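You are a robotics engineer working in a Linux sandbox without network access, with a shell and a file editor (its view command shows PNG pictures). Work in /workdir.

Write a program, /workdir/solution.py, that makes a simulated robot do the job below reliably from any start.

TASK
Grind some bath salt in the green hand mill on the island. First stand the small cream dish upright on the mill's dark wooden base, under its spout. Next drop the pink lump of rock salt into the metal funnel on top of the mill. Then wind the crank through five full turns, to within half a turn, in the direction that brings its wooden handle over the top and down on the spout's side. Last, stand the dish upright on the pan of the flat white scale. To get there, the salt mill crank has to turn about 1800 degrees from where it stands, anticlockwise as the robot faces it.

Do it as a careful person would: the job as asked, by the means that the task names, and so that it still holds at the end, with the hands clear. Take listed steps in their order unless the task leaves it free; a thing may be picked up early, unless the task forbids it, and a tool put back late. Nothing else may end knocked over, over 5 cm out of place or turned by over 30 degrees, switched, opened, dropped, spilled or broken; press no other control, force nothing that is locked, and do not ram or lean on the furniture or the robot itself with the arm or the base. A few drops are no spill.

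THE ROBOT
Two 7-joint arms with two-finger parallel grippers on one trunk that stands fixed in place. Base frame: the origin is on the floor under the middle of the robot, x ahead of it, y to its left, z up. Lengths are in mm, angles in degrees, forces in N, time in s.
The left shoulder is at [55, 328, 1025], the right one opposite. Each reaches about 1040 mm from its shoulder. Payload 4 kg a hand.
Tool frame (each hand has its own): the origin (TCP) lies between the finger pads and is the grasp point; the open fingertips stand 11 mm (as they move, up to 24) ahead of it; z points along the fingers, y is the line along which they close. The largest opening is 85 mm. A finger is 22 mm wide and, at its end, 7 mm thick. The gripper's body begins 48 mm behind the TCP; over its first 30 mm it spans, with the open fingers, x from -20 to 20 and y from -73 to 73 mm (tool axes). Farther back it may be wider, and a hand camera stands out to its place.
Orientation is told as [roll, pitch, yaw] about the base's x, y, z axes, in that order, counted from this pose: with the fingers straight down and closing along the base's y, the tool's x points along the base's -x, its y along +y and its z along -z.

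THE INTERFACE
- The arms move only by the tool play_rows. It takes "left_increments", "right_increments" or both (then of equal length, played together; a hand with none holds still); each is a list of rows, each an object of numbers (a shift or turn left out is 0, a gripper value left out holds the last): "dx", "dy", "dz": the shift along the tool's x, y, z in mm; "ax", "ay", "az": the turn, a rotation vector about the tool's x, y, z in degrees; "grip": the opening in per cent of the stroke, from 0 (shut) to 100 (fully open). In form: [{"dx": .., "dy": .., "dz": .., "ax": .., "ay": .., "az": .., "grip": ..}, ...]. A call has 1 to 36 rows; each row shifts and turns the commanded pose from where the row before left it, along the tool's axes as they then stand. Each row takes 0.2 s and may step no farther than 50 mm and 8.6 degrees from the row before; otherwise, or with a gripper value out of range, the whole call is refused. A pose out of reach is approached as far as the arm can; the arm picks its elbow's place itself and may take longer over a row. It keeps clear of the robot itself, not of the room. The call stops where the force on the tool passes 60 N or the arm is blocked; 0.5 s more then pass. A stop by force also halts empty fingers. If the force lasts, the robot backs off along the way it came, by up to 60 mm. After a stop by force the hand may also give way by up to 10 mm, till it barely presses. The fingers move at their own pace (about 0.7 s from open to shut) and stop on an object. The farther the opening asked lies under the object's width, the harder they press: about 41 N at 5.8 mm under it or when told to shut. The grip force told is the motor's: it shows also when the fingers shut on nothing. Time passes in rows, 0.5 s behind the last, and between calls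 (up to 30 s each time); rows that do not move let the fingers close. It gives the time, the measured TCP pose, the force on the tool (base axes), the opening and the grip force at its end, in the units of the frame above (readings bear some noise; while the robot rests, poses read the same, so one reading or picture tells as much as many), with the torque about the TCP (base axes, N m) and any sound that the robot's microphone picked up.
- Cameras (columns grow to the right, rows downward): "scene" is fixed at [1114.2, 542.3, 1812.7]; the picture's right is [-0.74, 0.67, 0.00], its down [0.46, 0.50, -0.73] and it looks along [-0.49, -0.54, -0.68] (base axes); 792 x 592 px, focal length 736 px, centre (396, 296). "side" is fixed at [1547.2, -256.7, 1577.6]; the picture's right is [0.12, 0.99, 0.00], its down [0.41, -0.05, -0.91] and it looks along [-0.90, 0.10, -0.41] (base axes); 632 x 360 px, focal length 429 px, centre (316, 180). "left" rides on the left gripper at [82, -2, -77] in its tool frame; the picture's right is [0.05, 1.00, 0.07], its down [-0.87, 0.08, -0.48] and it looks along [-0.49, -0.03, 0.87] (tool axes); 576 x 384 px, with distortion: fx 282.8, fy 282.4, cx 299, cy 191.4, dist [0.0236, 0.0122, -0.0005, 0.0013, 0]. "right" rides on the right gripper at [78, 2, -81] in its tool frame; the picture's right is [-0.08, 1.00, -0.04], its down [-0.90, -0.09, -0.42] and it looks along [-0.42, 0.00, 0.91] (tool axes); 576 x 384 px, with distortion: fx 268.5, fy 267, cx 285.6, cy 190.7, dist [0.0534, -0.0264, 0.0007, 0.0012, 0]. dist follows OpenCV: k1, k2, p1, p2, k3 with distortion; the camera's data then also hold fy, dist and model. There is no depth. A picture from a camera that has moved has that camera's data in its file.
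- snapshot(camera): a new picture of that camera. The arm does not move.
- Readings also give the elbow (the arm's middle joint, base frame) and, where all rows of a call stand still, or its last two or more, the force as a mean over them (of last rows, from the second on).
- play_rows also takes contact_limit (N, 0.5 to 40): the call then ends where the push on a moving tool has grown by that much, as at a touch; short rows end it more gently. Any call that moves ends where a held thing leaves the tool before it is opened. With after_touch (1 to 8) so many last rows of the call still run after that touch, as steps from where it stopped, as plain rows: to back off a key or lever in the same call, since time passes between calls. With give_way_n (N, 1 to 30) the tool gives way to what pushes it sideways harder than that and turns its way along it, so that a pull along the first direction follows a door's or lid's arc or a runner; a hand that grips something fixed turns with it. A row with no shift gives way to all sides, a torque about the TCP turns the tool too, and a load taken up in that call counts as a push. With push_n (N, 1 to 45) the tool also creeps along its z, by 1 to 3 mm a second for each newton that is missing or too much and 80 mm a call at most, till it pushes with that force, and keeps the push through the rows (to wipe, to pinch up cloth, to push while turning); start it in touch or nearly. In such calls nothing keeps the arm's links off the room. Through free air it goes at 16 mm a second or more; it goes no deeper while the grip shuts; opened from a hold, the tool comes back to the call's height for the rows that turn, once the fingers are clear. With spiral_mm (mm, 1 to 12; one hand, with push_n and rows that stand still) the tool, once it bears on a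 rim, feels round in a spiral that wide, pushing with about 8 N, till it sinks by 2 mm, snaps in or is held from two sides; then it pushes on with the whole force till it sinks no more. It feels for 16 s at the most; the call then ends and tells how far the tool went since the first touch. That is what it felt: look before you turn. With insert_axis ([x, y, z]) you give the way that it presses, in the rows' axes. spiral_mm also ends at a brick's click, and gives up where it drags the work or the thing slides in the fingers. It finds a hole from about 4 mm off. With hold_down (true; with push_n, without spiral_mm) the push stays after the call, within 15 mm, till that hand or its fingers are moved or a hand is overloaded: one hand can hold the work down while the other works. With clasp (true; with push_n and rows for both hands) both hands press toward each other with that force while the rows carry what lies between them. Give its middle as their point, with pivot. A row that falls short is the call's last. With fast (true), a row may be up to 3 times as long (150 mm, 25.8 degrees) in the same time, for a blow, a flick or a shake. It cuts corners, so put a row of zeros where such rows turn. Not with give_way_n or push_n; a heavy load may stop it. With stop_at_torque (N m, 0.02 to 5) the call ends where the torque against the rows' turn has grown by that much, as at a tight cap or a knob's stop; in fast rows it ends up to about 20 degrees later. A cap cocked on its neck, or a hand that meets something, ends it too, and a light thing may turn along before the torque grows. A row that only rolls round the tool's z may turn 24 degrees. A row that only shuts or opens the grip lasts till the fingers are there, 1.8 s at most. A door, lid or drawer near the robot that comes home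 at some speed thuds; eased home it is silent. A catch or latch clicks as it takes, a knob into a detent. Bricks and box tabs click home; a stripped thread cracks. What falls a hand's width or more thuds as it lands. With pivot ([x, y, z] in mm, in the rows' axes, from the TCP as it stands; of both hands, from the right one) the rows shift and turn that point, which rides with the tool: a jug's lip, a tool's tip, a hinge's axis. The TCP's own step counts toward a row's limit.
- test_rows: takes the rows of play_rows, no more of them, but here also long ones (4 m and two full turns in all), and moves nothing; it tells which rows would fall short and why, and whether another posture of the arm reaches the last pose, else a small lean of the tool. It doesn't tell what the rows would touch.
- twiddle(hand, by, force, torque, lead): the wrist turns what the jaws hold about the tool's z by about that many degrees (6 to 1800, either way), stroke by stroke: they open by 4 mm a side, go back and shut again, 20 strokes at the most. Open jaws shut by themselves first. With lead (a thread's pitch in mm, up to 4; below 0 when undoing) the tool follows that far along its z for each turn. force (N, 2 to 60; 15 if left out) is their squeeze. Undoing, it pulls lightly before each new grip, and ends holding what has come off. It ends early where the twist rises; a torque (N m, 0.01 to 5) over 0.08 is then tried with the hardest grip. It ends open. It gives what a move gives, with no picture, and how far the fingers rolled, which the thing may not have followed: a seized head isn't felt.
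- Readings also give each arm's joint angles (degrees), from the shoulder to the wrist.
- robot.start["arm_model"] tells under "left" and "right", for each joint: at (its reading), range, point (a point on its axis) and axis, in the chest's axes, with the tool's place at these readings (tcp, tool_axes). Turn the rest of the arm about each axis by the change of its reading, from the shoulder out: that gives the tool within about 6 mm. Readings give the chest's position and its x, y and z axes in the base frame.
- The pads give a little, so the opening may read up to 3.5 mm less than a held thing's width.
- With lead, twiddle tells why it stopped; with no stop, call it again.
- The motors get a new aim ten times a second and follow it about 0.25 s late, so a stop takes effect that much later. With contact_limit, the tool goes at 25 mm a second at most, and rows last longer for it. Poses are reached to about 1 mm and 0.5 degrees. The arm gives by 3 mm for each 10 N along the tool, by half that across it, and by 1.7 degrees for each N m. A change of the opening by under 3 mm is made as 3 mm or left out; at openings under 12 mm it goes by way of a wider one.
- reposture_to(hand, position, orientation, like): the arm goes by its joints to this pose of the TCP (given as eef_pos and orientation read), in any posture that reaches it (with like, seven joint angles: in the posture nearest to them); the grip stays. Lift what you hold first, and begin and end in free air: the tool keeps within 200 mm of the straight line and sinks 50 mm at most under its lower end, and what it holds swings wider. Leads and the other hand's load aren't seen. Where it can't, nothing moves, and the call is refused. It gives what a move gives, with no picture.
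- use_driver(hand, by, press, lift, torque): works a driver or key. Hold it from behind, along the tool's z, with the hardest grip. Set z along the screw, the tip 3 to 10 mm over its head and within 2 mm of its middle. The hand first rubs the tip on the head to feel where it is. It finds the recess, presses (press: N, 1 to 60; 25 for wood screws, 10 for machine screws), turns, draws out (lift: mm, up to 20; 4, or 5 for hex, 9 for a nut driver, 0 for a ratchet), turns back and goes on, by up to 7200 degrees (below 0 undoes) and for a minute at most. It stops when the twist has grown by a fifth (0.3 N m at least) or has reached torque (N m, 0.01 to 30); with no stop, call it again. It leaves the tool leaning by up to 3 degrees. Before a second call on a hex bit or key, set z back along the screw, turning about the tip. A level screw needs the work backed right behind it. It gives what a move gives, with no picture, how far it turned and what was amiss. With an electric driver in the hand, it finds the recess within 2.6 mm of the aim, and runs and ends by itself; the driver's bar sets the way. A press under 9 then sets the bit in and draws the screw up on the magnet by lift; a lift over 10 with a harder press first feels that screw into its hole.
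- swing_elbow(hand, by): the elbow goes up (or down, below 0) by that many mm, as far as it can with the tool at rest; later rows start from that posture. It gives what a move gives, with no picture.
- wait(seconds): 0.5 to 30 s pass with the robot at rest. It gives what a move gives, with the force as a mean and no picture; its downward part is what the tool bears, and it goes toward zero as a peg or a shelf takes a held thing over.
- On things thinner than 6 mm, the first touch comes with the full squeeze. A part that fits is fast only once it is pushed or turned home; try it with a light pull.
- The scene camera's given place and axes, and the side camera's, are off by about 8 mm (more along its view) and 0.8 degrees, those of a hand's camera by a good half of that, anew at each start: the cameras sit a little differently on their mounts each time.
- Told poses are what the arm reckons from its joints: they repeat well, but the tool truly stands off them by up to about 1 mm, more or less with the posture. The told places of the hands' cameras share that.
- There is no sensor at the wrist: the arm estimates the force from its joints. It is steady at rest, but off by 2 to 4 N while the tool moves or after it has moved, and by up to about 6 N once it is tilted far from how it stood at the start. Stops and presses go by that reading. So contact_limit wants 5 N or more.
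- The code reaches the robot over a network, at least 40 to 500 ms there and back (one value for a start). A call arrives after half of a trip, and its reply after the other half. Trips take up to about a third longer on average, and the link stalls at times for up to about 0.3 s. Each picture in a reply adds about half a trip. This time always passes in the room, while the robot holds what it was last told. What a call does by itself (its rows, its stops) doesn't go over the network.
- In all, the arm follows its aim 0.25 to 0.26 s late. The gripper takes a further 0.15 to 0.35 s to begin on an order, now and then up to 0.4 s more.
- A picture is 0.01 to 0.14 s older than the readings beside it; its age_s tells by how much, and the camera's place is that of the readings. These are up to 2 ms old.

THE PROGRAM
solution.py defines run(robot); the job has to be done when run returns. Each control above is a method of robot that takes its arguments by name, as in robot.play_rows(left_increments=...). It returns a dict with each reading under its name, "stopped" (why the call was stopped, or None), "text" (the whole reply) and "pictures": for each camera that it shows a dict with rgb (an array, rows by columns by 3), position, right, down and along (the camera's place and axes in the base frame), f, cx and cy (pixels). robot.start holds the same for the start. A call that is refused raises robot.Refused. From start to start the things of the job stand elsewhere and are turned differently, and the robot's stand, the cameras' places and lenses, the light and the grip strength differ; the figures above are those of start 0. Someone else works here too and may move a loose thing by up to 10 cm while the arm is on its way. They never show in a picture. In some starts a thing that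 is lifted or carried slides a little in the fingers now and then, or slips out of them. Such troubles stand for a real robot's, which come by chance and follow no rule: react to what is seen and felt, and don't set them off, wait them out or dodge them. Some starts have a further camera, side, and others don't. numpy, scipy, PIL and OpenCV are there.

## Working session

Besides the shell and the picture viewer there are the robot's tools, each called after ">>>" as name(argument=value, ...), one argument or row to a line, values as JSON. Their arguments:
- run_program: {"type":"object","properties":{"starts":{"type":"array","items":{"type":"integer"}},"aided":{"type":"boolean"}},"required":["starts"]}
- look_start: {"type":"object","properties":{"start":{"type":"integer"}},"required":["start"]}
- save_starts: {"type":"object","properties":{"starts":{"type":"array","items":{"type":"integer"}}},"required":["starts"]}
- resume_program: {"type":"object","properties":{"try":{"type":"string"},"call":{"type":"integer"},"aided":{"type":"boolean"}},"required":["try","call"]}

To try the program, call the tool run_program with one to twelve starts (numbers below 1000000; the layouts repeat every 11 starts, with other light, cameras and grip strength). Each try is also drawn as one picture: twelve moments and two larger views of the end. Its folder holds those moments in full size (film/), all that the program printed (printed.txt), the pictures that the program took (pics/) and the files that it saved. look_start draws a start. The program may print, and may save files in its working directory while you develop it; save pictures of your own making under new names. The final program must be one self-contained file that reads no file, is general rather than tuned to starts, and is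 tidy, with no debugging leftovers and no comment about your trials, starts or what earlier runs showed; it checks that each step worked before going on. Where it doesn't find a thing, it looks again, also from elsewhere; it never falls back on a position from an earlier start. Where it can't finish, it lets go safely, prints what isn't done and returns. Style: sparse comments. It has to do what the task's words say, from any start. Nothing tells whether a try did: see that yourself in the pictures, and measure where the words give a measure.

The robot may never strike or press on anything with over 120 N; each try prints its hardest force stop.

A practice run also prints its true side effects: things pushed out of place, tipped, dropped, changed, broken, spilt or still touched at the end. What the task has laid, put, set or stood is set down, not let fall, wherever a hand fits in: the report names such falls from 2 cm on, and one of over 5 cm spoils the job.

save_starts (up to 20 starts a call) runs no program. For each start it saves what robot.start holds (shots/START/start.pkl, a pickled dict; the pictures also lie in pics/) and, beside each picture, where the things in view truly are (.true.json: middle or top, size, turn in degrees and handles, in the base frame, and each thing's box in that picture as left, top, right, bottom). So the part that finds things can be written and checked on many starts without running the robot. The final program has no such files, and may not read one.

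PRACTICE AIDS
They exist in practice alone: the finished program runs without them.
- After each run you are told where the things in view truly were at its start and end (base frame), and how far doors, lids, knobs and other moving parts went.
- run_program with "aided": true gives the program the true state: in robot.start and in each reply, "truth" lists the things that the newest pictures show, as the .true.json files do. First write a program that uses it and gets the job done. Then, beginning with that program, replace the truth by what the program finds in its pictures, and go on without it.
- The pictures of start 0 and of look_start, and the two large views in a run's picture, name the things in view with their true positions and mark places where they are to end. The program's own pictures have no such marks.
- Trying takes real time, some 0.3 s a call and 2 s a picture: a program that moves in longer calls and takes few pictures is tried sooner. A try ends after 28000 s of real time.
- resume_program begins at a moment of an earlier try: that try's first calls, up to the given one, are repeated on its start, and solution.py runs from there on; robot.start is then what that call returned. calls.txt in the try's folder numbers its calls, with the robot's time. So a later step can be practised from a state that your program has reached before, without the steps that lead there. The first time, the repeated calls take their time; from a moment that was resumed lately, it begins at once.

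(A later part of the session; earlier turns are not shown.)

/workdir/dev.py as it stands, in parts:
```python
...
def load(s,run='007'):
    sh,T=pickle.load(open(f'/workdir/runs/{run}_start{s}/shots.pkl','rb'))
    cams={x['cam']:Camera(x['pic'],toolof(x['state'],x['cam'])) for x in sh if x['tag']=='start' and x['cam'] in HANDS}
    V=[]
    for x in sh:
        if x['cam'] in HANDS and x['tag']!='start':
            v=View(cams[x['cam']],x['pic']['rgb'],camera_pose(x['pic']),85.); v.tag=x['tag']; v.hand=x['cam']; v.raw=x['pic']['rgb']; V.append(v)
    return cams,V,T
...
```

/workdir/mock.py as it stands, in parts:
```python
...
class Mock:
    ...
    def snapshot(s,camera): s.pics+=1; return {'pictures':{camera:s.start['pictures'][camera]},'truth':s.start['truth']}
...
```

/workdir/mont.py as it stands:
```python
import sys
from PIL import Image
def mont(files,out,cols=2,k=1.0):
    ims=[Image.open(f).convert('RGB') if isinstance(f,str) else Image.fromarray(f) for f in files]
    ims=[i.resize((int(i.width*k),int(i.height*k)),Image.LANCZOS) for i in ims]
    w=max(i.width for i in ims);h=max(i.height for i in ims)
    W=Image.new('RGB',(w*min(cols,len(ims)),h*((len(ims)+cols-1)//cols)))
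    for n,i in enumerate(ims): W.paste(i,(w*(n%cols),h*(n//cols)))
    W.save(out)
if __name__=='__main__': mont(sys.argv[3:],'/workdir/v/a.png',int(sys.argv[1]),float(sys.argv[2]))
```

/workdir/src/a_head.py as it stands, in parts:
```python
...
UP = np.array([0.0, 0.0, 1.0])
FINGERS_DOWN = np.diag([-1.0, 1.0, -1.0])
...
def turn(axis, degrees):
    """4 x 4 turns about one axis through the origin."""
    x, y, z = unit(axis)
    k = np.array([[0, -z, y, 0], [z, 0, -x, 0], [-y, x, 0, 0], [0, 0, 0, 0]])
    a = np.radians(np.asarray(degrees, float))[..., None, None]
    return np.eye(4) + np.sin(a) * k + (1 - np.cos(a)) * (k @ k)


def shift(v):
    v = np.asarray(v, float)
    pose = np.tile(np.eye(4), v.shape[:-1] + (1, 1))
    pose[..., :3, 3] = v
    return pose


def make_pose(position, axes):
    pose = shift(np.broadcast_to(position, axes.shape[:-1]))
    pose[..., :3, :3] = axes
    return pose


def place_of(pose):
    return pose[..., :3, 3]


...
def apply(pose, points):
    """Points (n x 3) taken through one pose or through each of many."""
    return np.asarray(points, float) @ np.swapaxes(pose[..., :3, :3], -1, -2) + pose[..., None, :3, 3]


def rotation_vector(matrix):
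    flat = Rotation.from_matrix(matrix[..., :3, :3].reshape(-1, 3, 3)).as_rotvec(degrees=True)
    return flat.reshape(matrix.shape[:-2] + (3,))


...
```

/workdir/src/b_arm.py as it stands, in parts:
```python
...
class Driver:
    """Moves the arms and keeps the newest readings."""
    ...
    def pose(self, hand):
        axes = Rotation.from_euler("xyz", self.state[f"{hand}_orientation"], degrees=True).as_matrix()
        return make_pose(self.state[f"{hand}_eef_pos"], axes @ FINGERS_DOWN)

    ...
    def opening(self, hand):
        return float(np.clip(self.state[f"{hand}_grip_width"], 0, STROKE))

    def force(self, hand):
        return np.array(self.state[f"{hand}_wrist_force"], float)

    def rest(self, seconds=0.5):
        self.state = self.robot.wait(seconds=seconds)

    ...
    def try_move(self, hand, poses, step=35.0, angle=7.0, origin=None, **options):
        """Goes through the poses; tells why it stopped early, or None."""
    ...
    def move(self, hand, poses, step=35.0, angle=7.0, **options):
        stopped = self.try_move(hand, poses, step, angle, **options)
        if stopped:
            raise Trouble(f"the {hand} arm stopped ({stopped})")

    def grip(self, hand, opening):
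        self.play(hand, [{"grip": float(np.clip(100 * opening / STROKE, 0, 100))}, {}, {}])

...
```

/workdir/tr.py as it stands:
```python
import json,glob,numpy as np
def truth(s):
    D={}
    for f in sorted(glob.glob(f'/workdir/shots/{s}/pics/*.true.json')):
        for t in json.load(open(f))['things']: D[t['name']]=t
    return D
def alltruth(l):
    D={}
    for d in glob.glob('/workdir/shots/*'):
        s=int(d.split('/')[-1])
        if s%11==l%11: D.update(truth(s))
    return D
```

```bash
cd /workdir && cat dev.py pv.py sim.py; ls runs; sed -n '/STEP five_turns 0/,/STEP five_turns 1/p' runs/008_start33/printed.txt | cut -c1-220
```

```text
import pickle,sys,time,os
for f in ('a_head','a_shapes','b_arm','c_view','d_find'):
    if os.path.exists(f'/workdir/src/{f}.py'): exec(compile(open(f'/workdir/src/{f}.py').read(),f,'exec'))
from mont import mont
np.set_printoptions(suppress=True,precision=1,linewidth=200)
def dbg(*a): pass
def toolof(st,h):
    return make_pose(st[h+'_eef_pos'],Rotation.from_euler('xyz',st[h+'_orientation'],degrees=True).as_matrix()@FINGERS_DOWN)
def tpose(t): return shift([*t['centre'][:2],t['foot_top_z'][0]])@turn(UP,t['yaw'])
def load(s,run='007'):
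    sh,T=pickle.load(open(f'/workdir/runs/{run}_start{s}/shots.pkl','rb'))
    cams={x['cam']:Camera(x['pic'],toolof(x['state'],x['cam'])) for x in sh if x['tag']=='start' and x['cam'] in HANDS}
    V=[]
    for x in sh:
        if x['cam'] in HANDS and x['tag']!='start':
            v=View(cams[x['cam']],x['pic']['rgb'],camera_pose(x['pic']),85.); v.tag=x['tag']; v.hand=x['cam']; v.raw=x['pic']['rgb']; V.append(v)
    return cams,V,T
def things(T):
    m=Thing(MILL,tpose(T['salt mill']))
    return m,Thing(CRANK,m.pose@shift(SHAFT)),Thing(DISH,tpose(T['salt dish']),DISH_MARKS),Thing(SCALE,tpose(T['herb scale']),SCALE_MARKS)
def draw(v,ths,k=2,crop=None,gam=.7,size=None):
    im=(255*(np.clip(getattr(v,'raw',v.rgb),0,255)/255.)**gam).astype(np.uint8)
    P=[v.project(t.edges(v.eye,ths)[0]) for t in ths]
    o=np.zeros(2)
    if crop is not None:
        A=np.vstack(P[:crop]); lo=np.maximum(A.min(0)-8,0).astype(int); hi=np.minimum(A.max(0)+8,im.shape[1::-1]).astype(int)
        if (hi-lo).min()>5: im=im[lo[1]:hi[1],lo[0]:hi[0]]; o=lo
    if size: k=size/max(im.shape[:2])
    im=cv2.resize(im,None,fx=k,fy=k,interpolation=cv2.INTER_CUBIC)
    for p in P:
        for q in p:
            if np.abs(q).max()<5000: cv2.circle(im,tuple(np.round(((q-o+.5)*k-.5)*4).astype(int)),4,(255,0,255),-1,cv2.LINE_AA,2)
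    return im
def delta(a,b):
    d=np.linalg.inv(a)@b; return np.r_[place_of(d),rotation_vector(d)]
def loadcal(s):
    cams,V,T=load(s)
    for h,p in pickle.load(open(f'/workdir/v/cal{s}.pkl','rb')).items(): cams[h].pose=p
    return cams,V,T
import glob
def loadrun(s,run=None):
    d=sorted(glob.glob(f'/workdir/runs/{run or "*"}_start{s}'))[-1]
    sh,cal=pickle.load(open(d+'/shots.pkl','rb')); cams={}; V=[]
    for x in sh:
        h=x['cam']
        if h not in cams: cams[h]=Camera(x['pic'],x['tool']); cams[h].pose=cal[h]
        v=View(cams[h],x['pic']['rgb'],camera_pose(x['pic']),x['opening']); v.tag=x['tag']; v.hand=h; v.raw=x['pic']['rgb']; v.tool=x['tool']; v.opening=x['opening']
        sp=dict(mill=(MILL,None),crank=(CRANK,None),dish=(DISH,DISH_MARKS),lump=(LUMP,None),scale=(SCALE,SCALE_MARKS))
        v.th={n:Thing(sp[n][0],p,sp[n][1],k) for n,(p,k) in x['things'].items() if n in sp}; V.append(v)
    return V
from dev import *
# pv.py cols k start:i,j,k ...
ims=[]
for a in sys.argv[3:]:
    s,ii=a.split(':'); V=loadrun(s)
    for i in ([int(i) for i in ii.split(',')] if ii[0] in '-0123456789' else [i for i,v in enumerate(V) if v.tag.endswith(ii)]):
        im=V[i].raw.copy(); cv2.putText(im,f'{s}:{i} '+V[i].tag[-34:],(4,20),0,.7,(255,0,255),2); ims.append(im)
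mont(ims,'v/a.png',int(sys.argv[1]),float(sys.argv[2]))
"""planner test: kinematic mock with perception replaced by truth"""
import sys,os,io,contextlib,time,pickle
import numpy as np
import devsol as S
from devsol import *
from tr import alltruth
src=open('/workdir/mock.py').read(); exec(src[src.index('class Mock'):src.index("if __name__")])
def tpose(t): return shift([*t['centre'][:2],t['foot_top_z'][0]])@turn(UP,t['yaw'])
def setup(n):
    l=n%11; T=pickle.load(open(f'/workdir/runs/007_start{22+l}/shots.pkl','rb'))[1]
    P={k:tpose(T[v]) for k,v in dict(mill='salt mill',dish='salt dish',lump='rock salt lump',scale='herb scale',mortar='granite mortar',pestle='granite pestle',tray='lump tray').items()}
    mk=lambda:dict(mill=Thing(MILL,P['mill']),dish=Thing(DISH,shift(place_of(P['dish'])),DISH_MARKS),lump=Thing(LUMP,shift(place_of(P['lump'])+10*UP)),scale=Thing(SCALE,P['scale'],SCALE_MARKS),
        mortar=Thing([Cone([0,0,0],[0,0,80],82)],P['mortar']),pestle=Thing([Box([-78,-27,0],[78,27,50])],P['pestle']),tray=Thing([Box([-88,-68,0],[88,68,20])],P['tray']))
    if n>=11:
        rng=np.random.default_rng(n); P0=dict(P)
        while True:
            P.update(P0)
            for k,r,a in (('mill',40,15),('dish',100,0),('lump',100,0)): P[k]=shift(rng.uniform(0,r)*heading(rng.uniform(0,360)))@P[k]@turn(UP,rng.uniform(-a,a))
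            W=mk(); ok=True
            for k,r in (('dish',60),('lump',28)):
                q=W['scale'].local(W[k].place); ok&=-790<q[0] and -170<q[1]<150 and min(float(t(W[k].place+z*UP)) for j,t in W.items() if j!=k for z in (0,10))>r
            ok&=W['scale'].local(W['mill'].place)[1]<125
            if ok: break
        c=place_of(P['dish']); G=shift(c+[*rng.uniform(-40,40,2),0])@turn(UP,rng.uniform(-10,10))@shift(-c)
        for k in P: P[k]=G@P[k]
    return mk()
def trial(n):
    W=setup(n); R=Mock(n%11); held={}; log=dict(gap=99,fall=[])
    rail=Thing(RAIL,W['scale'].pose@shift([0,240,0]))
    others=[W[k] for k in('mortar','pestle','tray')]
    class V:
        def __init__(s,camera,*a): s.camera=camera
    S.View=V; S.pad_sighting=lambda *a:None; S.fit=lambda *a,**k:None; S.agreement=lambda *a:.7
    cp=lambda k:(lambda *a:W[k].moved(W[k].pose.copy()))
    S.find_mill,S.find_scale,S.find_dish,S.find_lump,S.find_held_dish=map(cp,('mill','scale','dish','lump','dish'))
    S.find_rail=lambda *a:rail; S.find_worktop=lambda *a:Thing([Box([-836,-450,-60],[125,-30,0])],rail.pose)
    S.find_crank=lambda *a:Thing(CRANK,W['mill'].pose@shift(SHAFT)); S.Clutter=lambda *a:(lambda p:distance_to(others,p))
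    S.funnel_is_loaded=lambda *a:W['lump'].place[2]>W['mill'].place[2]+150
    S.dbg_view=lambda *a:None; S.dbg_end=lambda *a:None
    def on_grip(h):
        T=R.arm[h].forward(R.q[h])[0]
        if h in held and R.w[h]>28: k=held.pop(h)[0]; log['fall'].append((k[0]+h[0].upper(),round(W[k].place[2]-W['mill'].place[2]))); W['dish'].pose[2,3]+=7*(k=='dish')
        elif R.w[h]<20:
            p=apply(T,[[0,0,14]])[0]
            for k,w in (('dish',6),('lump',25)):
                if W[k](p)<2: held[h]=(k,np.linalg.inv(T)@W[k].pose); R.w[h]=w; return
            R.w[h]=21.6; log['fall'].append('c'+h[0].upper())
    def on_step(h):
        if h in held: W[held[h][0]].pose=R.arm[h].forward(R.q[h])[0]@held[h][1]
        g=R.arm[h].gaps(R.q[h],others+[Thing([BASE,funnel_wall,*HOUSING],W['mill'].pose),rail,W['scale']],R.w[h]).min(); log['gap']=min(log['gap'],round(g,1))
    R.on_grip,R.on_step=on_grip,on_step
    out=io.StringIO(); t=time.time()
    with contextlib.redirect_stdout(out): S.run(R)
    out=out.getvalue(); open(f'/tmp/sim{n}.txt','w').write(out)
    print(n,'cpu',round(time.time()-t),'t',round(R.t),'calls',R.calls,'pics',R.pics,log,[l.split('] ')[1] for l in out.splitlines() if 'pinch' in l and l[0]=='['],flush=True)
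    for l in sorted(set(l for l in out.splitlines() if l[0] not in ' [S' or 'File' in l)): print('    ',l[:200])
for n in sys.argv[1:]: trial(int(n))
002_start0
003_start0
004_start2
005_start2
007_start22
007_start23
007_start24
007_start25
007_start26
007_start27
007_start28
007_start29
007_start30
007_start31
007_start32
008_start33
008_start35
[21] STEP five_turns 0
   238.8 R 31 [394.3, -607.0, 1325.7] F [-0.3, 1.3, 0.7] w 38.4 0.1 q [-18, 0, 22, 62, 0, 88, 0]  
   240.8 R repose [392.6, -607.0, 1324.8] F [0.2, 1.3, -0.1] w 38.4 0.0 q [-18, -1, 22, 63, 0, 88, 0]  
   244.0 L 12 [567.1, 218.0, 1256.6] F [2.4, -2.9, 1.7] w 32.0 0.0 q [10, 10, -3, 62, 1, 80, 3]  
   245.9 L 3 [567.1, 218.3, 1256.8] F [2.2, -1.7, 1.6] w 85.2 0.1 q [10, 10, -3, 63, 1, 79, 3]  
   PIC 19 left five_turns/look
   248.4 R 1 [392.4, -606.9, 1324.9] F [0.5, 0.9, -0.2] w 38.4 0.1 q [-18, -1, 22, 63, 0, 88, 0]  
   250.2 R repose [392.4, -606.9, 1324.9] F [0.4, 0.9, -0.2] w 38.4 0.0 q [-18, -1, 22, 63, 0, 88, 0]  
   252.8 L 9 [479.1, 348.3, 1256.8] F [2.8, -3.8, -0.3] w 85.2 0.1 q [-16, -2, 14, 84, -39, 82, -9]  
   PIC 20 left five_turns/locate_mill/look_at_mill/look
   256.8 L 8 [390.5, 606.9, 1324.7] F [4.4, -1.8, 0.8] w 85.2 0.1 q [-21, -1, 19, 63, 0, 88, 0]  
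   258.4 L repose [392.1, 607.3, 1324.8] F [3.8, -1.2, -0.3] w 85.2 0.1 q [-21, -1, 19, 63, 0, 88, 0]  
   264.4 R 26 [433.2, 82.1, 1234.6] F [0.5, 1.1, -0.6] w 38.4 0.1 q [28, 0, -26, 98, 27, 30, 9]  
   266.3 R 3 [433.7, 81.9, 1234.9] F [0.6, 0.7, -0.2] w 84.8 0.1 q [28, -1, -26, 98, 27, 30, 10]  
   PIC 21 right five_turns/locate_mill/look_at_mill/look
[22] crank 0.53
[22] mill again 0.64 [-0.  -0.1  0.2]
[23] crank plan left [(1.5, 40.0, -30.0, 0.0, 0.0)]
[23] crank plan right [(1.2, 50.0, -15.0, 0.0, 0.0)]
   270.8 R 3 [433.7, 81.9, 1234.9] F [0.5, 0.7, -0.2] w 54.8 0.1 q [28, -1, -26, 98, 27, 30, 10]  
   271.9 L 1 [391.8, 607.2, 1325.9] F [2.8, -0.9, 0.6] w 85.2 0.1 q [-21, -1, 19, 62, 0, 88, 0]  
   273.5 L repose [391.7, 607.2, 1325.8] F [2.9, -0.9, 0.6] w 85.2 0.0 q [-21, -1, 19, 62, 0, 88, 0]  
   276.7 R 12 [480.6, 125.0, 1181.1] F [-0.5, 0.7, 0.1] w 54.8 0.1 q [47, 14, -17, 88, 50, 44, -82]  
   PIC 22 right five_turns/wind/come_to
   279.1 R 1 [481.7, 124.8, 1181.2] F [0.3, 0.5, -0.9] w 54.8 0.1 q [47, 14, -17, 87, 49, 45, -82]  
   282.1 R 11 [520.0, 142.7, 1146.2] F [0.3, -0.1, -0.4] w 54.8 0.1 q [46, 20, -15, 86, 53, 39, -84]  
   284.1 R 3 [519.8, 142.7, 1146.7] F [0.2, 0.6, -0.6] w 22.0 25.4 q [46, 20, -15, 86, 53, 39, -84]  
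   286.6 R 9 [500.0, 233.0, 1060.8] F [0.8, 3.6, 4.0] w 21.6 25.0 q [59, 32, -8, 82, 64, 39, -102]  
   289.0 R 9 [513.9, 148.4, 956.9] F [-4.5, 7.9, -6.7] w 22.0 25.9 q [58, 32, 2, 104, 97, 22, -138]  
   290.9 R 9 [538.6, 67.2, 1014.1] F [-0.6, 0.9, 0.1] w 13.6 0.0 q [51, 22, 4, 110, 94, 16, -128] stopped in row 7 (right hand): the held thing left the tool; the commanded pose is now the measured one {'stopped in row 7
TROUBLE the right arm stopped (stopped in row 7 (right hand): the held thing left the tool; the commanded pose is now the measured one)
   292.8 R 3 [538.6, 67.2, 1014.2] F [-0.6, 0.3, -0.6] w 40.4 0.0 q [51, 22, 4, 110, 93, 16, -128]  
   294.5 R 5 [499.3, 48.6, 1047.6] F [-0.1, 0.6, -1.5] w 40.4 0.1 q [52, 14, 1, 114, 81, 20, -116]  
[23] STEP five_turns 1
```

```bash
cd /workdir && sed -n '128,140p' runs/008_start33/calls.txt | cut -c1-200; cat tr.py; python3 - <<'E'
import json
for t in json.load(open('shots/0/pics/000_scene.true.json')) if isinstance(json.load(open('shots/0/pics/000_scene.true.json')),list) else json.load(open('shots/0/pics/000_scene.true.json')).get('things'):
    if 'salt' in str(t): print(t)
E
cat src/e4.py | head -80; cat src/base0.py
```

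```text
128 270.8 s play_rows
129 271.9 s play_rows
130 273.5 s reposture_to
131 276.7 s play_rows
132 277.9 s wait
133 278.1 s snapshot
134 279.1 s play_rows
135 282.1 s play_rows
136 284.1 s play_rows
137 286.6 s play_rows
138 289.0 s play_rows
139 290.9 s play_rows
140 292.8 s play_rows
import json,glob,numpy as np
def truth(s):
    D={}
    for f in sorted(glob.glob(f'/workdir/shots/{s}/pics/*.true.json')):
        for t in json.load(open(f))['things']: D[t['name']]=t
    return D
def alltruth(l):
    D={}
    for d in glob.glob('/workdir/shots/*'):
        s=int(d.split('/')[-1])
        if s%11==l%11: D.update(truth(s))
    return D
{'name': 'salt dish', 'centre': [604.0, -116.0, 917.0], 'size': [96.0, 91.0, 41.0], 'yaw': 88.0, 'tilt': 0, 'foot_top_z': [896.0, 937.0], 'box': [323, 317, 382, 367]}
{'name': 'rock salt lump', 'centre': [744.0, -172.0, 906.0], 'size': [27.0, 23.0, 20.0], 'yaw': 101.0, 'tilt': 0, 'foot_top_z': [896.0, 916.0], 'box': [256, 366, 271, 384]}
{'name': 'salt mill', 'centre': [648.0, 216.0, 1024.0], 'size': [170.0, 200.0, 257.0], 'yaw': -167.0, 'tilt': 0, 'foot_top_z': [896.0, 1153.0], 'box': [391, 334, 576, 586]}
{'name': 'salt mill crank', 'centre': [560.0, 155.0, 1123.0], 'handles': [[545.0, 151.0, 1138.0]], 'moves': 'turns', 'axis': [-0.98, -0.22, 0.0], 'pivot': [598.0, 163.0, 1048.0], 'now': 0.0, 'shut_open': [0.0, 360.0], 'box': [497, 300, 532, 339]}
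def truth(robot,cams=('scene','side')):
    T={}
    for c in cams: T.update({t['name']:t for t in robot.snapshot(camera=c)['truth']})
    return T
def rim_grasp(az,lean,flip,flare=12):
    a=math.radians(flare); z=np.array([-math.sin(a),0,-math.cos(a)]); y=np.array([math.cos(a),0,-math.sin(a)])
    wall=make_pose([43.5,0,33],np.column_stack([np.cross(y,z),y,z]))
    return turn(UP,az)@wall@turn([0,1,0],lean)@turn(UP,flip)@shift([0,0,-12])
def run(robot):
    d=Driver(robot); shots=[]
    T={t['name']:t for t in robot.start['truth']}
    def snap(h,tag):
        r=robot.snapshot(camera=h); shots.append(dict(tag=tag,cam=h,pic=r['pictures'][h],tool=d.pose(h) if h in HANDS else None))
        D={t['name']:t for t in r['truth']}
        print(tag,[(n,D[n]['centre'],D[n].get('yaw'),D[n].get('tilt'),D[n].get('now')) for n in ('salt dish','rock salt lump','salt mill','salt mill crank') if n in D])
        return D
    m=T['salt mill']; zt=m['foot_top_z'][0]; M=shift([*m['centre'][:2],zt])@turn(UP,m['yaw'])
    P=lambda *p: apply(M,[p])[0]
    body=[floor_at(zt-10),box(M@shift([0,0,3]),[85,100,3]),box(M@shift([0,62,80]),[31,20,72]),rod(P(-47,40,152),P(47,40,152),41),cone(P(0,26,185),P(0,26,258),24,63),rod(P(0,10,141),P(0,-35,118),12),rod(P(40,40,152),P(77,40,152),6)]
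    solids=body+[rod(P(68,40,242),P(145,40,242),12),rod(P(72,40,152),P(72,40,242),6)]
    for h,sg in zip(HANDS,(1,-1)):
        d.move(h,[shift([-45,0,120])@d.pose(h)])
        d.repose(h,d.arms[h].posture(15*sg,8,55,95))
    try:
        # touch test
        h='right'; arm=d.arms[h]
        spot=np.array([440,-400,zt+60]); A=make_pose(spot,np.diag([1.,-1,-1]))
        d.travel(h,arm.inverse(A)[0],solids)
        for w in (0,85):
            d.grip(h,w)
            print('touch',w,d.try_move(h,[shift([0,0,-60])@A],2,contact_limit=6)); print('above',d.pose(h)[2,3]-zt)
            for k in range(3): d.play(h,[{},{}])
            for k in range(5): d.play(h,[{'dz':-1},{},{}])
            d.move(h,[A])
        d.travel(h,arm.posture(-25,8,55,95),solids)
        h='left'; arm=d.arms[h]
        a=np.array([*T['salt dish']['centre'][:2],zt]); b=P(0,-43,16)
        az,lean,flip=combinations(range(0,360,15),range(-45,46,15),(0,180)); G=rim_grasp(az,lean,flip)
        sc=[]
        for p in (a,b):
            q,sp=arm.inverse(shift(p)@G); sc.append(np.minimum(np.minimum(sp,arm.clearance(q,solids,32)),20)+3*G[:,2,0]-np.abs(lean)/20)
        i=(sc[0]+sc[1]).argmax(); print(az[i],lean[i],flip[i],sc[0][i],sc[1][i]); G=G[i]; back=shift([0,0,-50])
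        d.grip(h,32); d.travel(h,arm.inverse(shift(a)@G@back)[0],solids+[rod(a,a+41*UP,47)]); D=snap(h,'pre')
        a=np.array([*D['salt dish']['centre'][:2],zt]); d.move(h,[shift(a)@G@back])
        d.move(h,[shift(a)@G],10); snap(h,'at'); d.grip(h,0); snap(h,'gripped'); d.move(h,[shift(a+35*UP)@G],10); snap(h,'lifted')
        d.move(h,[shift(b+20*UP)@G],20); snap(h,'over'); print(d.try_move(h,[shift(b-6*UP)@G],1.5,contact_limit=5)); snap(h,'down'); d.grip(h,32); d.move(h,[shift(b)@G@back],10); snap(h,'placed')
        solids.append(rod(b,b+41*UP,47)); body.append(solids[-1])
        d.travel(h,arm.posture(25,8,55,95),solids)
        h='right'; arm=d.arms[h]
        l=np.array(T['rock salt lump']['centre']); A=make_pose([l[0],l[1],zt+27],np.diag([1.,-1,-1]))@turn(UP,30)
        d.grip(h,45); d.travel(h,arm.inverse(A@back)[0],solids); D=snap(h,'lump'); A[:2,3]=D['rock salt lump']['centre'][:2]
        d.move(h,[A@back,A],10); d.grip(h,15); snap(h,'lumpg'); d.move(h,[A@back],10)
        az,tl=combinations(range(0,360,15),(20,30,40,50)); F=shift(P(0,26,245))@turn(UP,az)@turn([0,1,0],-tl)@make_pose([0,0,0],np.diag([1.,-1,-1]))@shift([0,0,-16])
        q,sp=arm.inverse(F); i=(np.minimum(sp,15)-tl/10).argmax(); F=F[i]
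        d.travel(h,arm.inverse(F@back)[0],solids); snap(h,'overfunnel'); d.move(h,[F],10); d.grip(h,40); d.move(h,[F@back],10); snap(h,'dropped')
        tl,roll,flip=combinations(range(20,71,10),range(-60,61,15),(0,180))
        R=M@turn([1,0,0],roll)@turn([0,1,0],tl)@make_pose([0,0,0],FINGERS_DOWN)@turn(UP,flip); R[:,:3,3]=0
        def H(th): return apply(M@shift([120,40,152])@turn([1,0,0],th),[[0,0,90]])[...,0,:]
        C=shift(H(np.arange(0,360,30.)))[None]@R[:,None]@shift([0,0,-3])
        q,sp=arm.inverse(C); cl=arm.clearance(q,body+[rod(P(67,40,152),P(77,40,152),96)],22)
        s=np.minimum(sp.min(1),cl.min(1))+R[:,2,0]; i=s.argmax(); print('crank',tl[i],roll[i],flip[i],sp[i].min(),cl[i].min()); R=R[i]@shift([0,0,-3])
        d.grip(h,60); d.travel(h,arm.inverse(shift(H(0.))@R@back)[0],solids); snap(h,'prehandle'); d.move(h,[shift(H(0.))@R],10); snap(h,'athandle'); d.grip(h,18)
        th=0
        for stp in [45]*8+[90]*4+[360]*3:
            d.move(h,shift(H(np.linspace(th,th+stp,math.ceil(stp/10)+1)[1:]))@R); th+=stp
            if th%360==0: snap(h,'turn%d'%th)
        d.grip(h,60); d.move(h,[shift(H(0.))@R@back],10); snap(h,'released')
        d.travel(h,arm.posture(-25,8,55,95),solids)
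        h='left'; arm=d.arms[h]
        d.travel(h,arm.inverse(shift(b)@G@back)[0],solids); print(snap(h,'salt').keys())
    except Trouble as e: print(e)
    pickle.dump((shots,T),open('shots.pkl','wb'))
    print(' '*3000)
import math, time
import cv2
import numpy as np
from scipy.spatial.transform import Rotation as Rot

DOWN = np.diag([-1.0, 1.0, -1.0])
UP = np.array([0.0, 0.0, 1.0])
def unit(v):
    v=np.asarray(v,float); return v/np.linalg.norm(v)
def turn(axis,deg): return Rot.from_rotvec(unit(axis)*math.radians(deg)).as_matrix()
def heading(d): return np.array([math.cos(math.radians(d)),math.sin(math.radians(d)),0.0])
def frame(z,x):
    z=unit(z); x=unit(x-z*(x@z)); return np.column_stack([x,np.cross(z,x),z])
class Bot:
    def __init__(s,robot):
        s.r=robot; s.last=robot.start
    def pose(s,h):
        return np.array(s.last[h+'_eef_pos'],float), Rot.from_euler('xyz',s.last[h+'_orientation'],degrees=True).as_matrix()@DOWN
    def rows(s,h,path,step=40,ang=7.5,grip=None):
        p,R=s.pose(h); out=[]
        for P,Q in path:
            P=np.asarray(P,float)
            rv=Rot.from_matrix(R.T@Q).as_rotvec(degrees=True)
            n=max(1,math.ceil(np.linalg.norm(P-p)/step),math.ceil(np.linalg.norm(rv)/ang))
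            for i in range(n):
                d=(R@Rot.from_rotvec(rv*i/n,degrees=True).as_matrix()).T@(P-p)/n
                row=dict(zip(('dx','dy','dz','ax','ay','az'),map(float,[*d,*(rv/n)])))
                if grip is not None: row['grip']=grip
                out.append(row)
            p,R=P,Q
        return out
    def go(s,h,path,step=40,ang=7.5,grip=None,**kw):
        rows=s.rows(h,path,step,ang,grip)
        for i in range(0,len(rows),36):
            s.last=s.r.play_rows(**{h+'_increments':rows[i:i+36]},**kw)
            s.show(h)
            if s.last['stopped']: return False
        print('   err',np.round(s.pose(h)[0]-path[-1][0],1))
        return True
    def grip(s,h,g):
        s.last=s.r.play_rows(**{h+'_increments':[{'grip':g},{},{}]}); s.show(h)
    def show(s,h):
        L=s.last
        print(L['t'],h,L[h+'_eef_pos'],L[h+'_orientation'],'F',L[h+'_wrist_force'],'T',L[h+'_ft_torque'],'w',L[h+'_grip_width'],L[h+'_gripper_force'],'q',L[h+'_joint angles'],L['stopped'],list(L.get('pictures',{})))
```

```bash
cd /workdir && grep SCENE runs/008_start33/printed.txt | head -1; cat > src/x1.py <<'E'
def dbg_state(*a): pass
def dbg(*a): print(*a)
np.set_printoptions(suppress=True, precision=1, linewidth=200, legacy='1.25')
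def truth(robot):
    return {t['name']:t for t in robot.snapshot(camera='scene')['truth']}
def run(robot):
    d=Driver.__new__(Driver); d.robot=robot; d.state=robot.start; h='right'
    T=truth(robot); m=T['salt mill']; c=T['salt mill crank']; print(m,c)
    M=shift([*m['centre'][:2],m['foot_top_z'][0]])@turn(UP,m['yaw']); R=M[:3,:3]
    X,depth,lean,roll,sq=120,3,50,-15,18
    G=make_pose(np.zeros(3),R)@turn([1,0,0],roll)@turn([0,1,0],lean)@make_pose(np.zeros(3),FINGERS_DOWN)@shift(-depth*UP)
    H=lambda th: apply(M@shift([X,40,152])@turn([1,0,0],th),[[0,0,90]])[...,0,:]
    aim=shift(H(0.))@G
    d.move(h,[aim@shift(-50*UP),aim],8); d.grip(h,sq)
    th=0
    for k in range(20):
        new=shift(H(np.linspace(th,th+20,3)[1:]))@G; th+=20
        s=d.try_move(h,new,origin=aim); aim=new[-1]; d.rest()
        P=d.pose(h); line=(th,'err',place_of(P-aim)@R,'rot',rotation_vector(P@np.linalg.inv(aim))@R,'F',d.force(h)@R,'T',np.round(np.array(d.state[h+'_ft_torque'])@R*10,1),d.opening(h),d.state[h+'_gripper_force'],s)
        if k%3==2:
            T=truth(robot); line+=(T['salt mill']['centre'],T['salt mill']['yaw'],T['salt mill']['tilt'],T['salt mill crank']['now'])
        print(*line)
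        if s: break
E
cat src/a_head.py src/a_shapes.py src/b_arm.py src/x1.py > solution.py
```

```text
SCENE mill [646.9 215.4 896.8] -167.1 0.999; SCENE crank [ 655.8  176.4 1048.7] -167.1 0.999; SCENE dish [ 603.8 -116.5  896.8] 0.0 1.001; SCENE lump [ 745.2 -171.9  906.8] 0.0 1.0; SCENE scale [ 794.5 -490.   897.4] -85.1 1.001; SCENE worktop [1035.5 -469.3  896.8] -85.3 1.0; [array([-3.8, -0.4, -3.4]), array([ 2. , -0.1, -1.7])] [-836.1 -454.   -60. ]
```

>>> resume_program(
  try="008_start33",
  call=132,
  aided=true,
)

```text
start 33: the program ran to its end; ended at 330 s after 49 calls; force stops 0; side effects: mill crank is still touched; picture: runs/009_start33/film.png
truly, at the start (base frame, mm): salt dish middle [604.0, -116.0, 917.0], turned 88.0 degrees; stand under the mill's chute top [638.0, 258.0, 912.0], turned -167.0 degrees; rock salt lump middle [744.0, -172.0, 906.0], turned 101.0 degrees; salt mill middle [648.0, 216.0, 1024.0], turned -167.0 degrees; salt mill crank middle [560.0, 155.0, 1123.0], turned to 0.0 degrees (shut 0.0, open 360.0); herb scale pan top [814.0, -489.0, 914.0], turned -85.0 degrees; granite pestle middle [640.0, -327.0, 914.0], turned 93.0 degrees
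truly, at the end (base frame, mm): salt dish middle [637.0, 260.0, 933.0], turned 95.0 degrees; stand under the mill's chute top [636.0, 260.0, 912.0], turned -168.0 degrees; rock salt lump middle [643.0, 192.0, 1099.0], turned 135.0 degrees; salt mill middle [646.0, 218.0, 1024.0], turned -168.0 degrees; salt mill crank middle [548.0, 200.0, 1110.0], turned to 395.1 degrees (shut 0.0, open 360.0); herb scale pan top [814.0, -489.0, 914.0], turned -85.0 degrees; sachets drawer middle [694.0, 88.0, 735.0], slid to 0.0 (shut 0.0, open 274.0); resin tear middle [776.0, -85.0, 909.0], turned -177.0 degrees
truly, parts that move: salt mill crank turns from 0 (shut) to 360 (open) degrees: 0 at the start, -0.3 to 395.1 on the way, 395.1 at the end; herb scale tare button slides from 0 (shut) to 2 (open) mm: -0 at the start, -0 to -0 on the way, -0 at the end; salt drawer slides from 0 (shut) to 274 (open) mm: 0 at the start, 0 to 0 on the way, 0 at the end; sachets drawer slides from 0 (shut) to 274 (open) mm: 0 at the start, 0 to 0 on the way, 0 at the end; labels drawer slides from 0 (shut) to 274 (open) mm: -0 at the start, -0 to -0 on the way, -0 at the end
, 'centre': [648.0, 216.0, 1024.0], 'size': [170.0, 200.0, 257.0], 'yaw': -167.0, 'tilt': 0, 'foot_top_z': [896.0, 1153.0]} {'name': 'salt mill crank', 'centre': [560.0, 155.0, 1123.0], 'handles': [[545.0, 151.0, 1138.0]], 'moves': 'turns', 'axis': [-0.98, -0.22, 0.0], 'pivot': [598.0, 163.0, 1048.0], 'now': 0.0, 'shut_open': [0.0, 360.0]}
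20 err [-0.8  2.9 -0.1] rot [ 0.2 -0.3 -0.3] F [1.8 4.5 0.4] T [0.8 0.  4.1] 21.6 17.8 None
40 err [-0.9  3.2  0.1] rot [ 0.2 -0.2 -0.3] F [ 2.2  3.2 -0.7] T [1.  1.4 4.2] 21.6 17.0 None
60 err [-1.   3.2  1.6] rot [-0.  -0.1 -0.4] F [0.2 2.2 0.3] T [1.1 0.7 2.7] 21.6 17.2 None [648.0, 216.0, 1024.0] -167.0 0 54.0
80 err [-1.  -0.2  2.3] rot [-0.1 -0.1 -0.2] F [-2.5 -1.5  2.9] T [-0.5 -0.8  1.4] 21.6 17.3 None
100 err [-0.8 -4.9  2.2] rot [-0.1 -0.2 -0.1] F [-6.5 -9.   1.9] T [ 3.3 -1.   0.7] 21.2 17.5 None
120 err [ 2.1 -7.5 -0.1] rot [-0.  -0.3  0.3] F [ -4.8 -10.6  -0.1] T [ 4.7 -2.   1.3] 21.2 17.0 None [646.0, 214.0, 1024.0] -166.0 0 109.8
140 err [ 4.  -9.1 -2.9] rot [ 0.1 -0.5  0.6] F [-1.  -9.7 -1.3] T [2.3 0.4 1.4] 21.6 17.0 None
160 err [ 3.8 -7.4 -6. ] rot [ 0.2 -0.7  0.7] F [-2.8 -8.4  0.1] T [ 3.5 -1.6  3.5] 21.6 17.5 None
180 err [ 2.4 -5.  -7.3] rot [ 0.2 -0.8  0.9] F [-2.  -6.  -2.4] T [1.4 0.7 5.5] 22.0 17.8 None [646.0, 211.0, 1024.0] -165.0 0 172.4
200 err [ 1.1 -2.9 -7.1] rot [ 0.2 -0.8  1.1] F [-3.7 -4.1 -3. ] T [ 2.  -1.   6.5] 22.4 19.0 None
220 err [-0.  -0.  -5.5] rot [-0.  -0.4  0.6] F [-2.6  0.1 -2.4] T [1.  1.1 6.8] 22.8 20.5 None
240 err [-0.1  1.2 -6.2] rot [ 0.2 -0.7  1. ] F [-1.7  1.5 -1.8] T [ 2.6 -0.6  7.8] 22.4 20.5 None [645.0, 212.0, 1024.0] -165.0 0 231.5
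260 err [ 0.1  4.5 -7.4] rot [ 0.4 -0.7  0.4] F [-0.6  5.1 -1. ] T [ 0.9 -1.5  5.8] 22.4 19.8 None
280 err [ 2.   7.2 -6.9] rot [ 0.5 -0.9 -0.4] F [3.7 9.1 0. ] T [ 2.1 -4.   1.7] 22.4 19.7 None
300 err [ 2.4  9.6 -4.2] rot [ 0.6 -0.7 -0.9] F [ 7.3 10.9  0.2] T [ 3.8 -2.4  0.7] 22.0 19.3 None [645.0, 216.0, 1024.0] -167.0 0 287.6
320 err [ 0.7 10.3  2. ] rot [ 0.5 -0.2 -0.9] F [ 7.6 11.1  3.7] T [ 4.7  1.6 -1.5] 22.0 18.4 None
340 err [0.2 5.5 5.6] rot [-0.1  0.3 -0.7] F [1.6 7.9 5.7] T [1.2 1.2 3.3] 22.0 19.1 None
360 err [-0.1  2.9  4.2] rot [-0.2  0.2 -0.5] F [0.7 3.  4. ] T [0.1 1.4 0.7] 22.0 18.5 None [646.0, 218.0, 1024.0] -168.0 0 356.6
380 err [-0.3  2.6  2.5] rot [-0.1  0.  -0.4] F [1.3 3.2 1.3] T [1.  2.9 2.6] 21.6 18.2 None
400 err [-0.8  1.6  1.5] rot [-0.1 -0.1 -0.4] F [-1.   3.1  1.4] T [-0.8 -0.5  1.4] 21.6 18.5 None
```

```bash
cd /workdir && cat > src/x1.py <<'E'
def dbg_state(*a): pass
def dbg(*a): print(*a)
np.set_printoptions(suppress=True, precision=1, linewidth=200, legacy='1.25')
def truth(robot):
    return {t['name']:t for t in robot.snapshot(camera='scene')['truth']}
def run(robot):
    d=Driver.__new__(Driver); d.robot=robot; d.state=robot.start; h='right'
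    T=truth(robot); m=T['salt mill']; c=T['salt mill crank']
    M=shift([*m['centre'][:2],m['foot_top_z'][0]])@turn(UP,m['yaw']); R=M[:3,:3]
    X,depth,lean,roll,sq,op=120,3,50,-15,20,26
    a,b=50,155
    G=make_pose(np.zeros(3),R)@turn([1,0,0],roll)@turn([0,1,0],lean)@make_pose(np.zeros(3),FINGERS_DOWN)@shift(-depth*UP)
    S=R@turn([1,0,0],roll)[:3,2]; A=11*np.radians(b-a)/2
    H0=lambda th: apply(M@shift([X,40,152])@turn([1,0,0],th),[[0,0,90]])[...,0,:]
    H=lambda th: H0(th)+np.interp(th-roll,[a,b,a+180,b+180],[A,-A,-A,A],period=360)[...,None]*S
    aim=shift(H(np.array(0.)))@G
    d.move(h,[aim@shift(-50*UP),aim],8)
    th=0
    def show(tag,s=None):
        P=d.pose(h); T=truth(robot); c=T['salt mill crank']
        print(tag,th,'err',place_of(P-aim)@R,'F',d.force(h)@R,d.opening(h),d.state[h+'_gripper_force'],s or '',T['salt mill']['centre'][:2],T['salt mill']['yaw'],c['now'],'off',round((c['handles'][0]-apply(P,[[0,0,depth]])[0])@S))
    for k in range(8):
        end=roll+180*(k//2)+(a,b)[k%2]
        d.grip(h,(op,sq)[k%2]); 
        if k%2: show('shut')
        for e in np.linspace(th,end,4 if k<4 else 2)[1:]:
            new=shift(H(np.linspace(th,e,int((e-th)/10)+2)[1:]))@G; th=round(e)
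            s=d.try_move(h,new,origin=aim); aim=new[-1]; show(('slot','pinch')[k%2],s)
            if s: return
E
cat src/a_head.py src/a_shapes.py src/b_arm.py src/x1.py > solution.py
```

```text
(no output)
```

>>> resume_program(
  try="008_start33",
  call=132,
  aided=true,
)

```text
start 33: the program ran to its end; ended at 319 s after 39 calls; force stops 0; side effects: mill crank is still touched; picture: runs/010_start33/film.png
truly, at the start (base frame, mm): salt dish middle [604.0, -116.0, 917.0], turned 88.0 degrees; stand under the mill's chute top [638.0, 258.0, 912.0], turned -167.0 degrees; rock salt lump middle [744.0, -172.0, 906.0], turned 101.0 degrees; salt mill middle [648.0, 216.0, 1024.0], turned -167.0 degrees; salt mill crank middle [560.0, 155.0, 1123.0], turned to 0.0 degrees (shut 0.0, open 360.0); herb scale pan top [814.0, -489.0, 914.0], turned -85.0 degrees; granite pestle middle [640.0, -327.0, 914.0], turned 93.0 degrees
truly, at the end (base frame, mm): salt dish middle [638.0, 258.0, 933.0], turned 95.0 degrees; stand under the mill's chute top [638.0, 258.0, 912.0], turned -167.0 degrees; rock salt lump middle [644.0, 190.0, 1099.0], turned 135.0 degrees; salt mill middle [648.0, 216.0, 1024.0], turned -167.0 degrees; salt mill crank middle [545.0, 221.0, 1015.0], turned to 476.1 degrees (shut 0.0, open 360.0); herb scale pan top [814.0, -489.0, 914.0], turned -85.0 degrees; sachets drawer middle [694.0, 88.0, 735.0], slid to 0.0 (shut 0.0, open 274.0); resin tear middle [776.0, -85.0, 909.0], turned -177.0 degrees
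truly, parts that move: salt mill crank turns from 0 (shut) to 360 (open) degrees: 0 at the start, 0 to 476.1 on the way, 476.1 at the end; sachets drawer slides from 0 (shut) to 274 (open) mm: 0 at the start, 0 to 0 on the way, 0 at the end; labels drawer slides from 0 (shut) to 274 (open) mm: -0 at the start, -0 to -0 on the way, -0 at the end
slot 12 err [-0.2  1.4 -0.1] F [-0.6  2.4  0.1] 26.4 1.2  [648.0, 216.0] -167.0 8.9 off -8
slot 23 err [ 0.2  1.2 -0.1] F [ 0.5  2.1 -0.2] 26.4 0.9  [648.0, 216.0] -167.0 20.4 off -7
slot 35 err [0.2 1.1 0.2] F [ 0.8  2.3 -0.6] 26.4 1.7  [648.0, 216.0] -167.0 31.4 off -6
shut 35 err [ 0.3  0.7 -1.6] F [ 2.1  3.2 -0.9] 22.0 17.0  [648.0, 216.0] -167.0 33.3 off -7
pinch 70 err [0.  0.5 1.8] F [1.1 2.8 2.9] 22.0 16.7  [648.0, 216.0] -167.0 67.4 off -1
pinch 105 err [ 0.  -1.6  0.5] F [-2.2 -2.6  1.8] 21.6 16.2  [648.0, 216.0] -167.0 103.4 off 5
pinch 140 err [ 0.6 -1.9  0. ] F [-4.5 -4.1  1.5] 21.2 15.9  [648.0, 216.0] -167.0 139.1 off 11
slot 165 err [ 1.4 -2.   0.4] F [ 0.2 -4.3  0.5] 26.4 1.5  [648.0, 216.0] -167.0 162.5 off 10
slot 190 err [ 0.8 -1.6  0.4] F [-0.4 -4.9 -0.9] 26.4 1.5  [648.0, 216.0] -167.0 187.6 off 9
slot 215 err [ 1.2 -2.5 -0.1] F [-2.1 -4.8 -1. ] 26.4 2.1  [648.0, 216.0] -167.0 210.9 off 6
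shut 215 err [ 1.4 -3.1  1.7] F [ 0.1 -5.2  1. ] 21.6 17.5  [648.0, 216.0] -167.0 212.2 off 6
pinch 250 err [ 1.6 -2.2 -4. ] F [-2.2 -5.1 -2.5] 21.6 17.3  [648.0, 216.0] -167.0 246.4 off 2
pinch 285 err [ 1.3  0.5 -2.5] F [ 3.2  0.2 -6.3] 22.0 20.8  [648.0, 216.0] -167.0 282.6 off -4
pinch 320 err [ 1.2  1.1 -0.3] F [ 2.5  1.5 -4.7] 22.0 20.4  [648.0, 216.0] -167.0 318.9 off -10
slot 395 err [-0.   1.9  0.5] F [ 0.3  2.7 -1.6] 27.2 1.4  [648.0, 216.0] -167.0 390.6 off -5
shut 395 err [ 0.   1.4 -1.4] F [ 1.2  1.9 -0.3] 22.0 17.2  [648.0, 216.0] -167.0 392.6 off -6
pinch 500 err [  0.5 -23.   30.7] F [-0.5 -0.1  1. ] 21.6 19.2 stopped in row 9 (right hand): the held thing left the tool; the commanded pose is now the measured one [648.0, 216.0] -167.0 476.1 off 9
```

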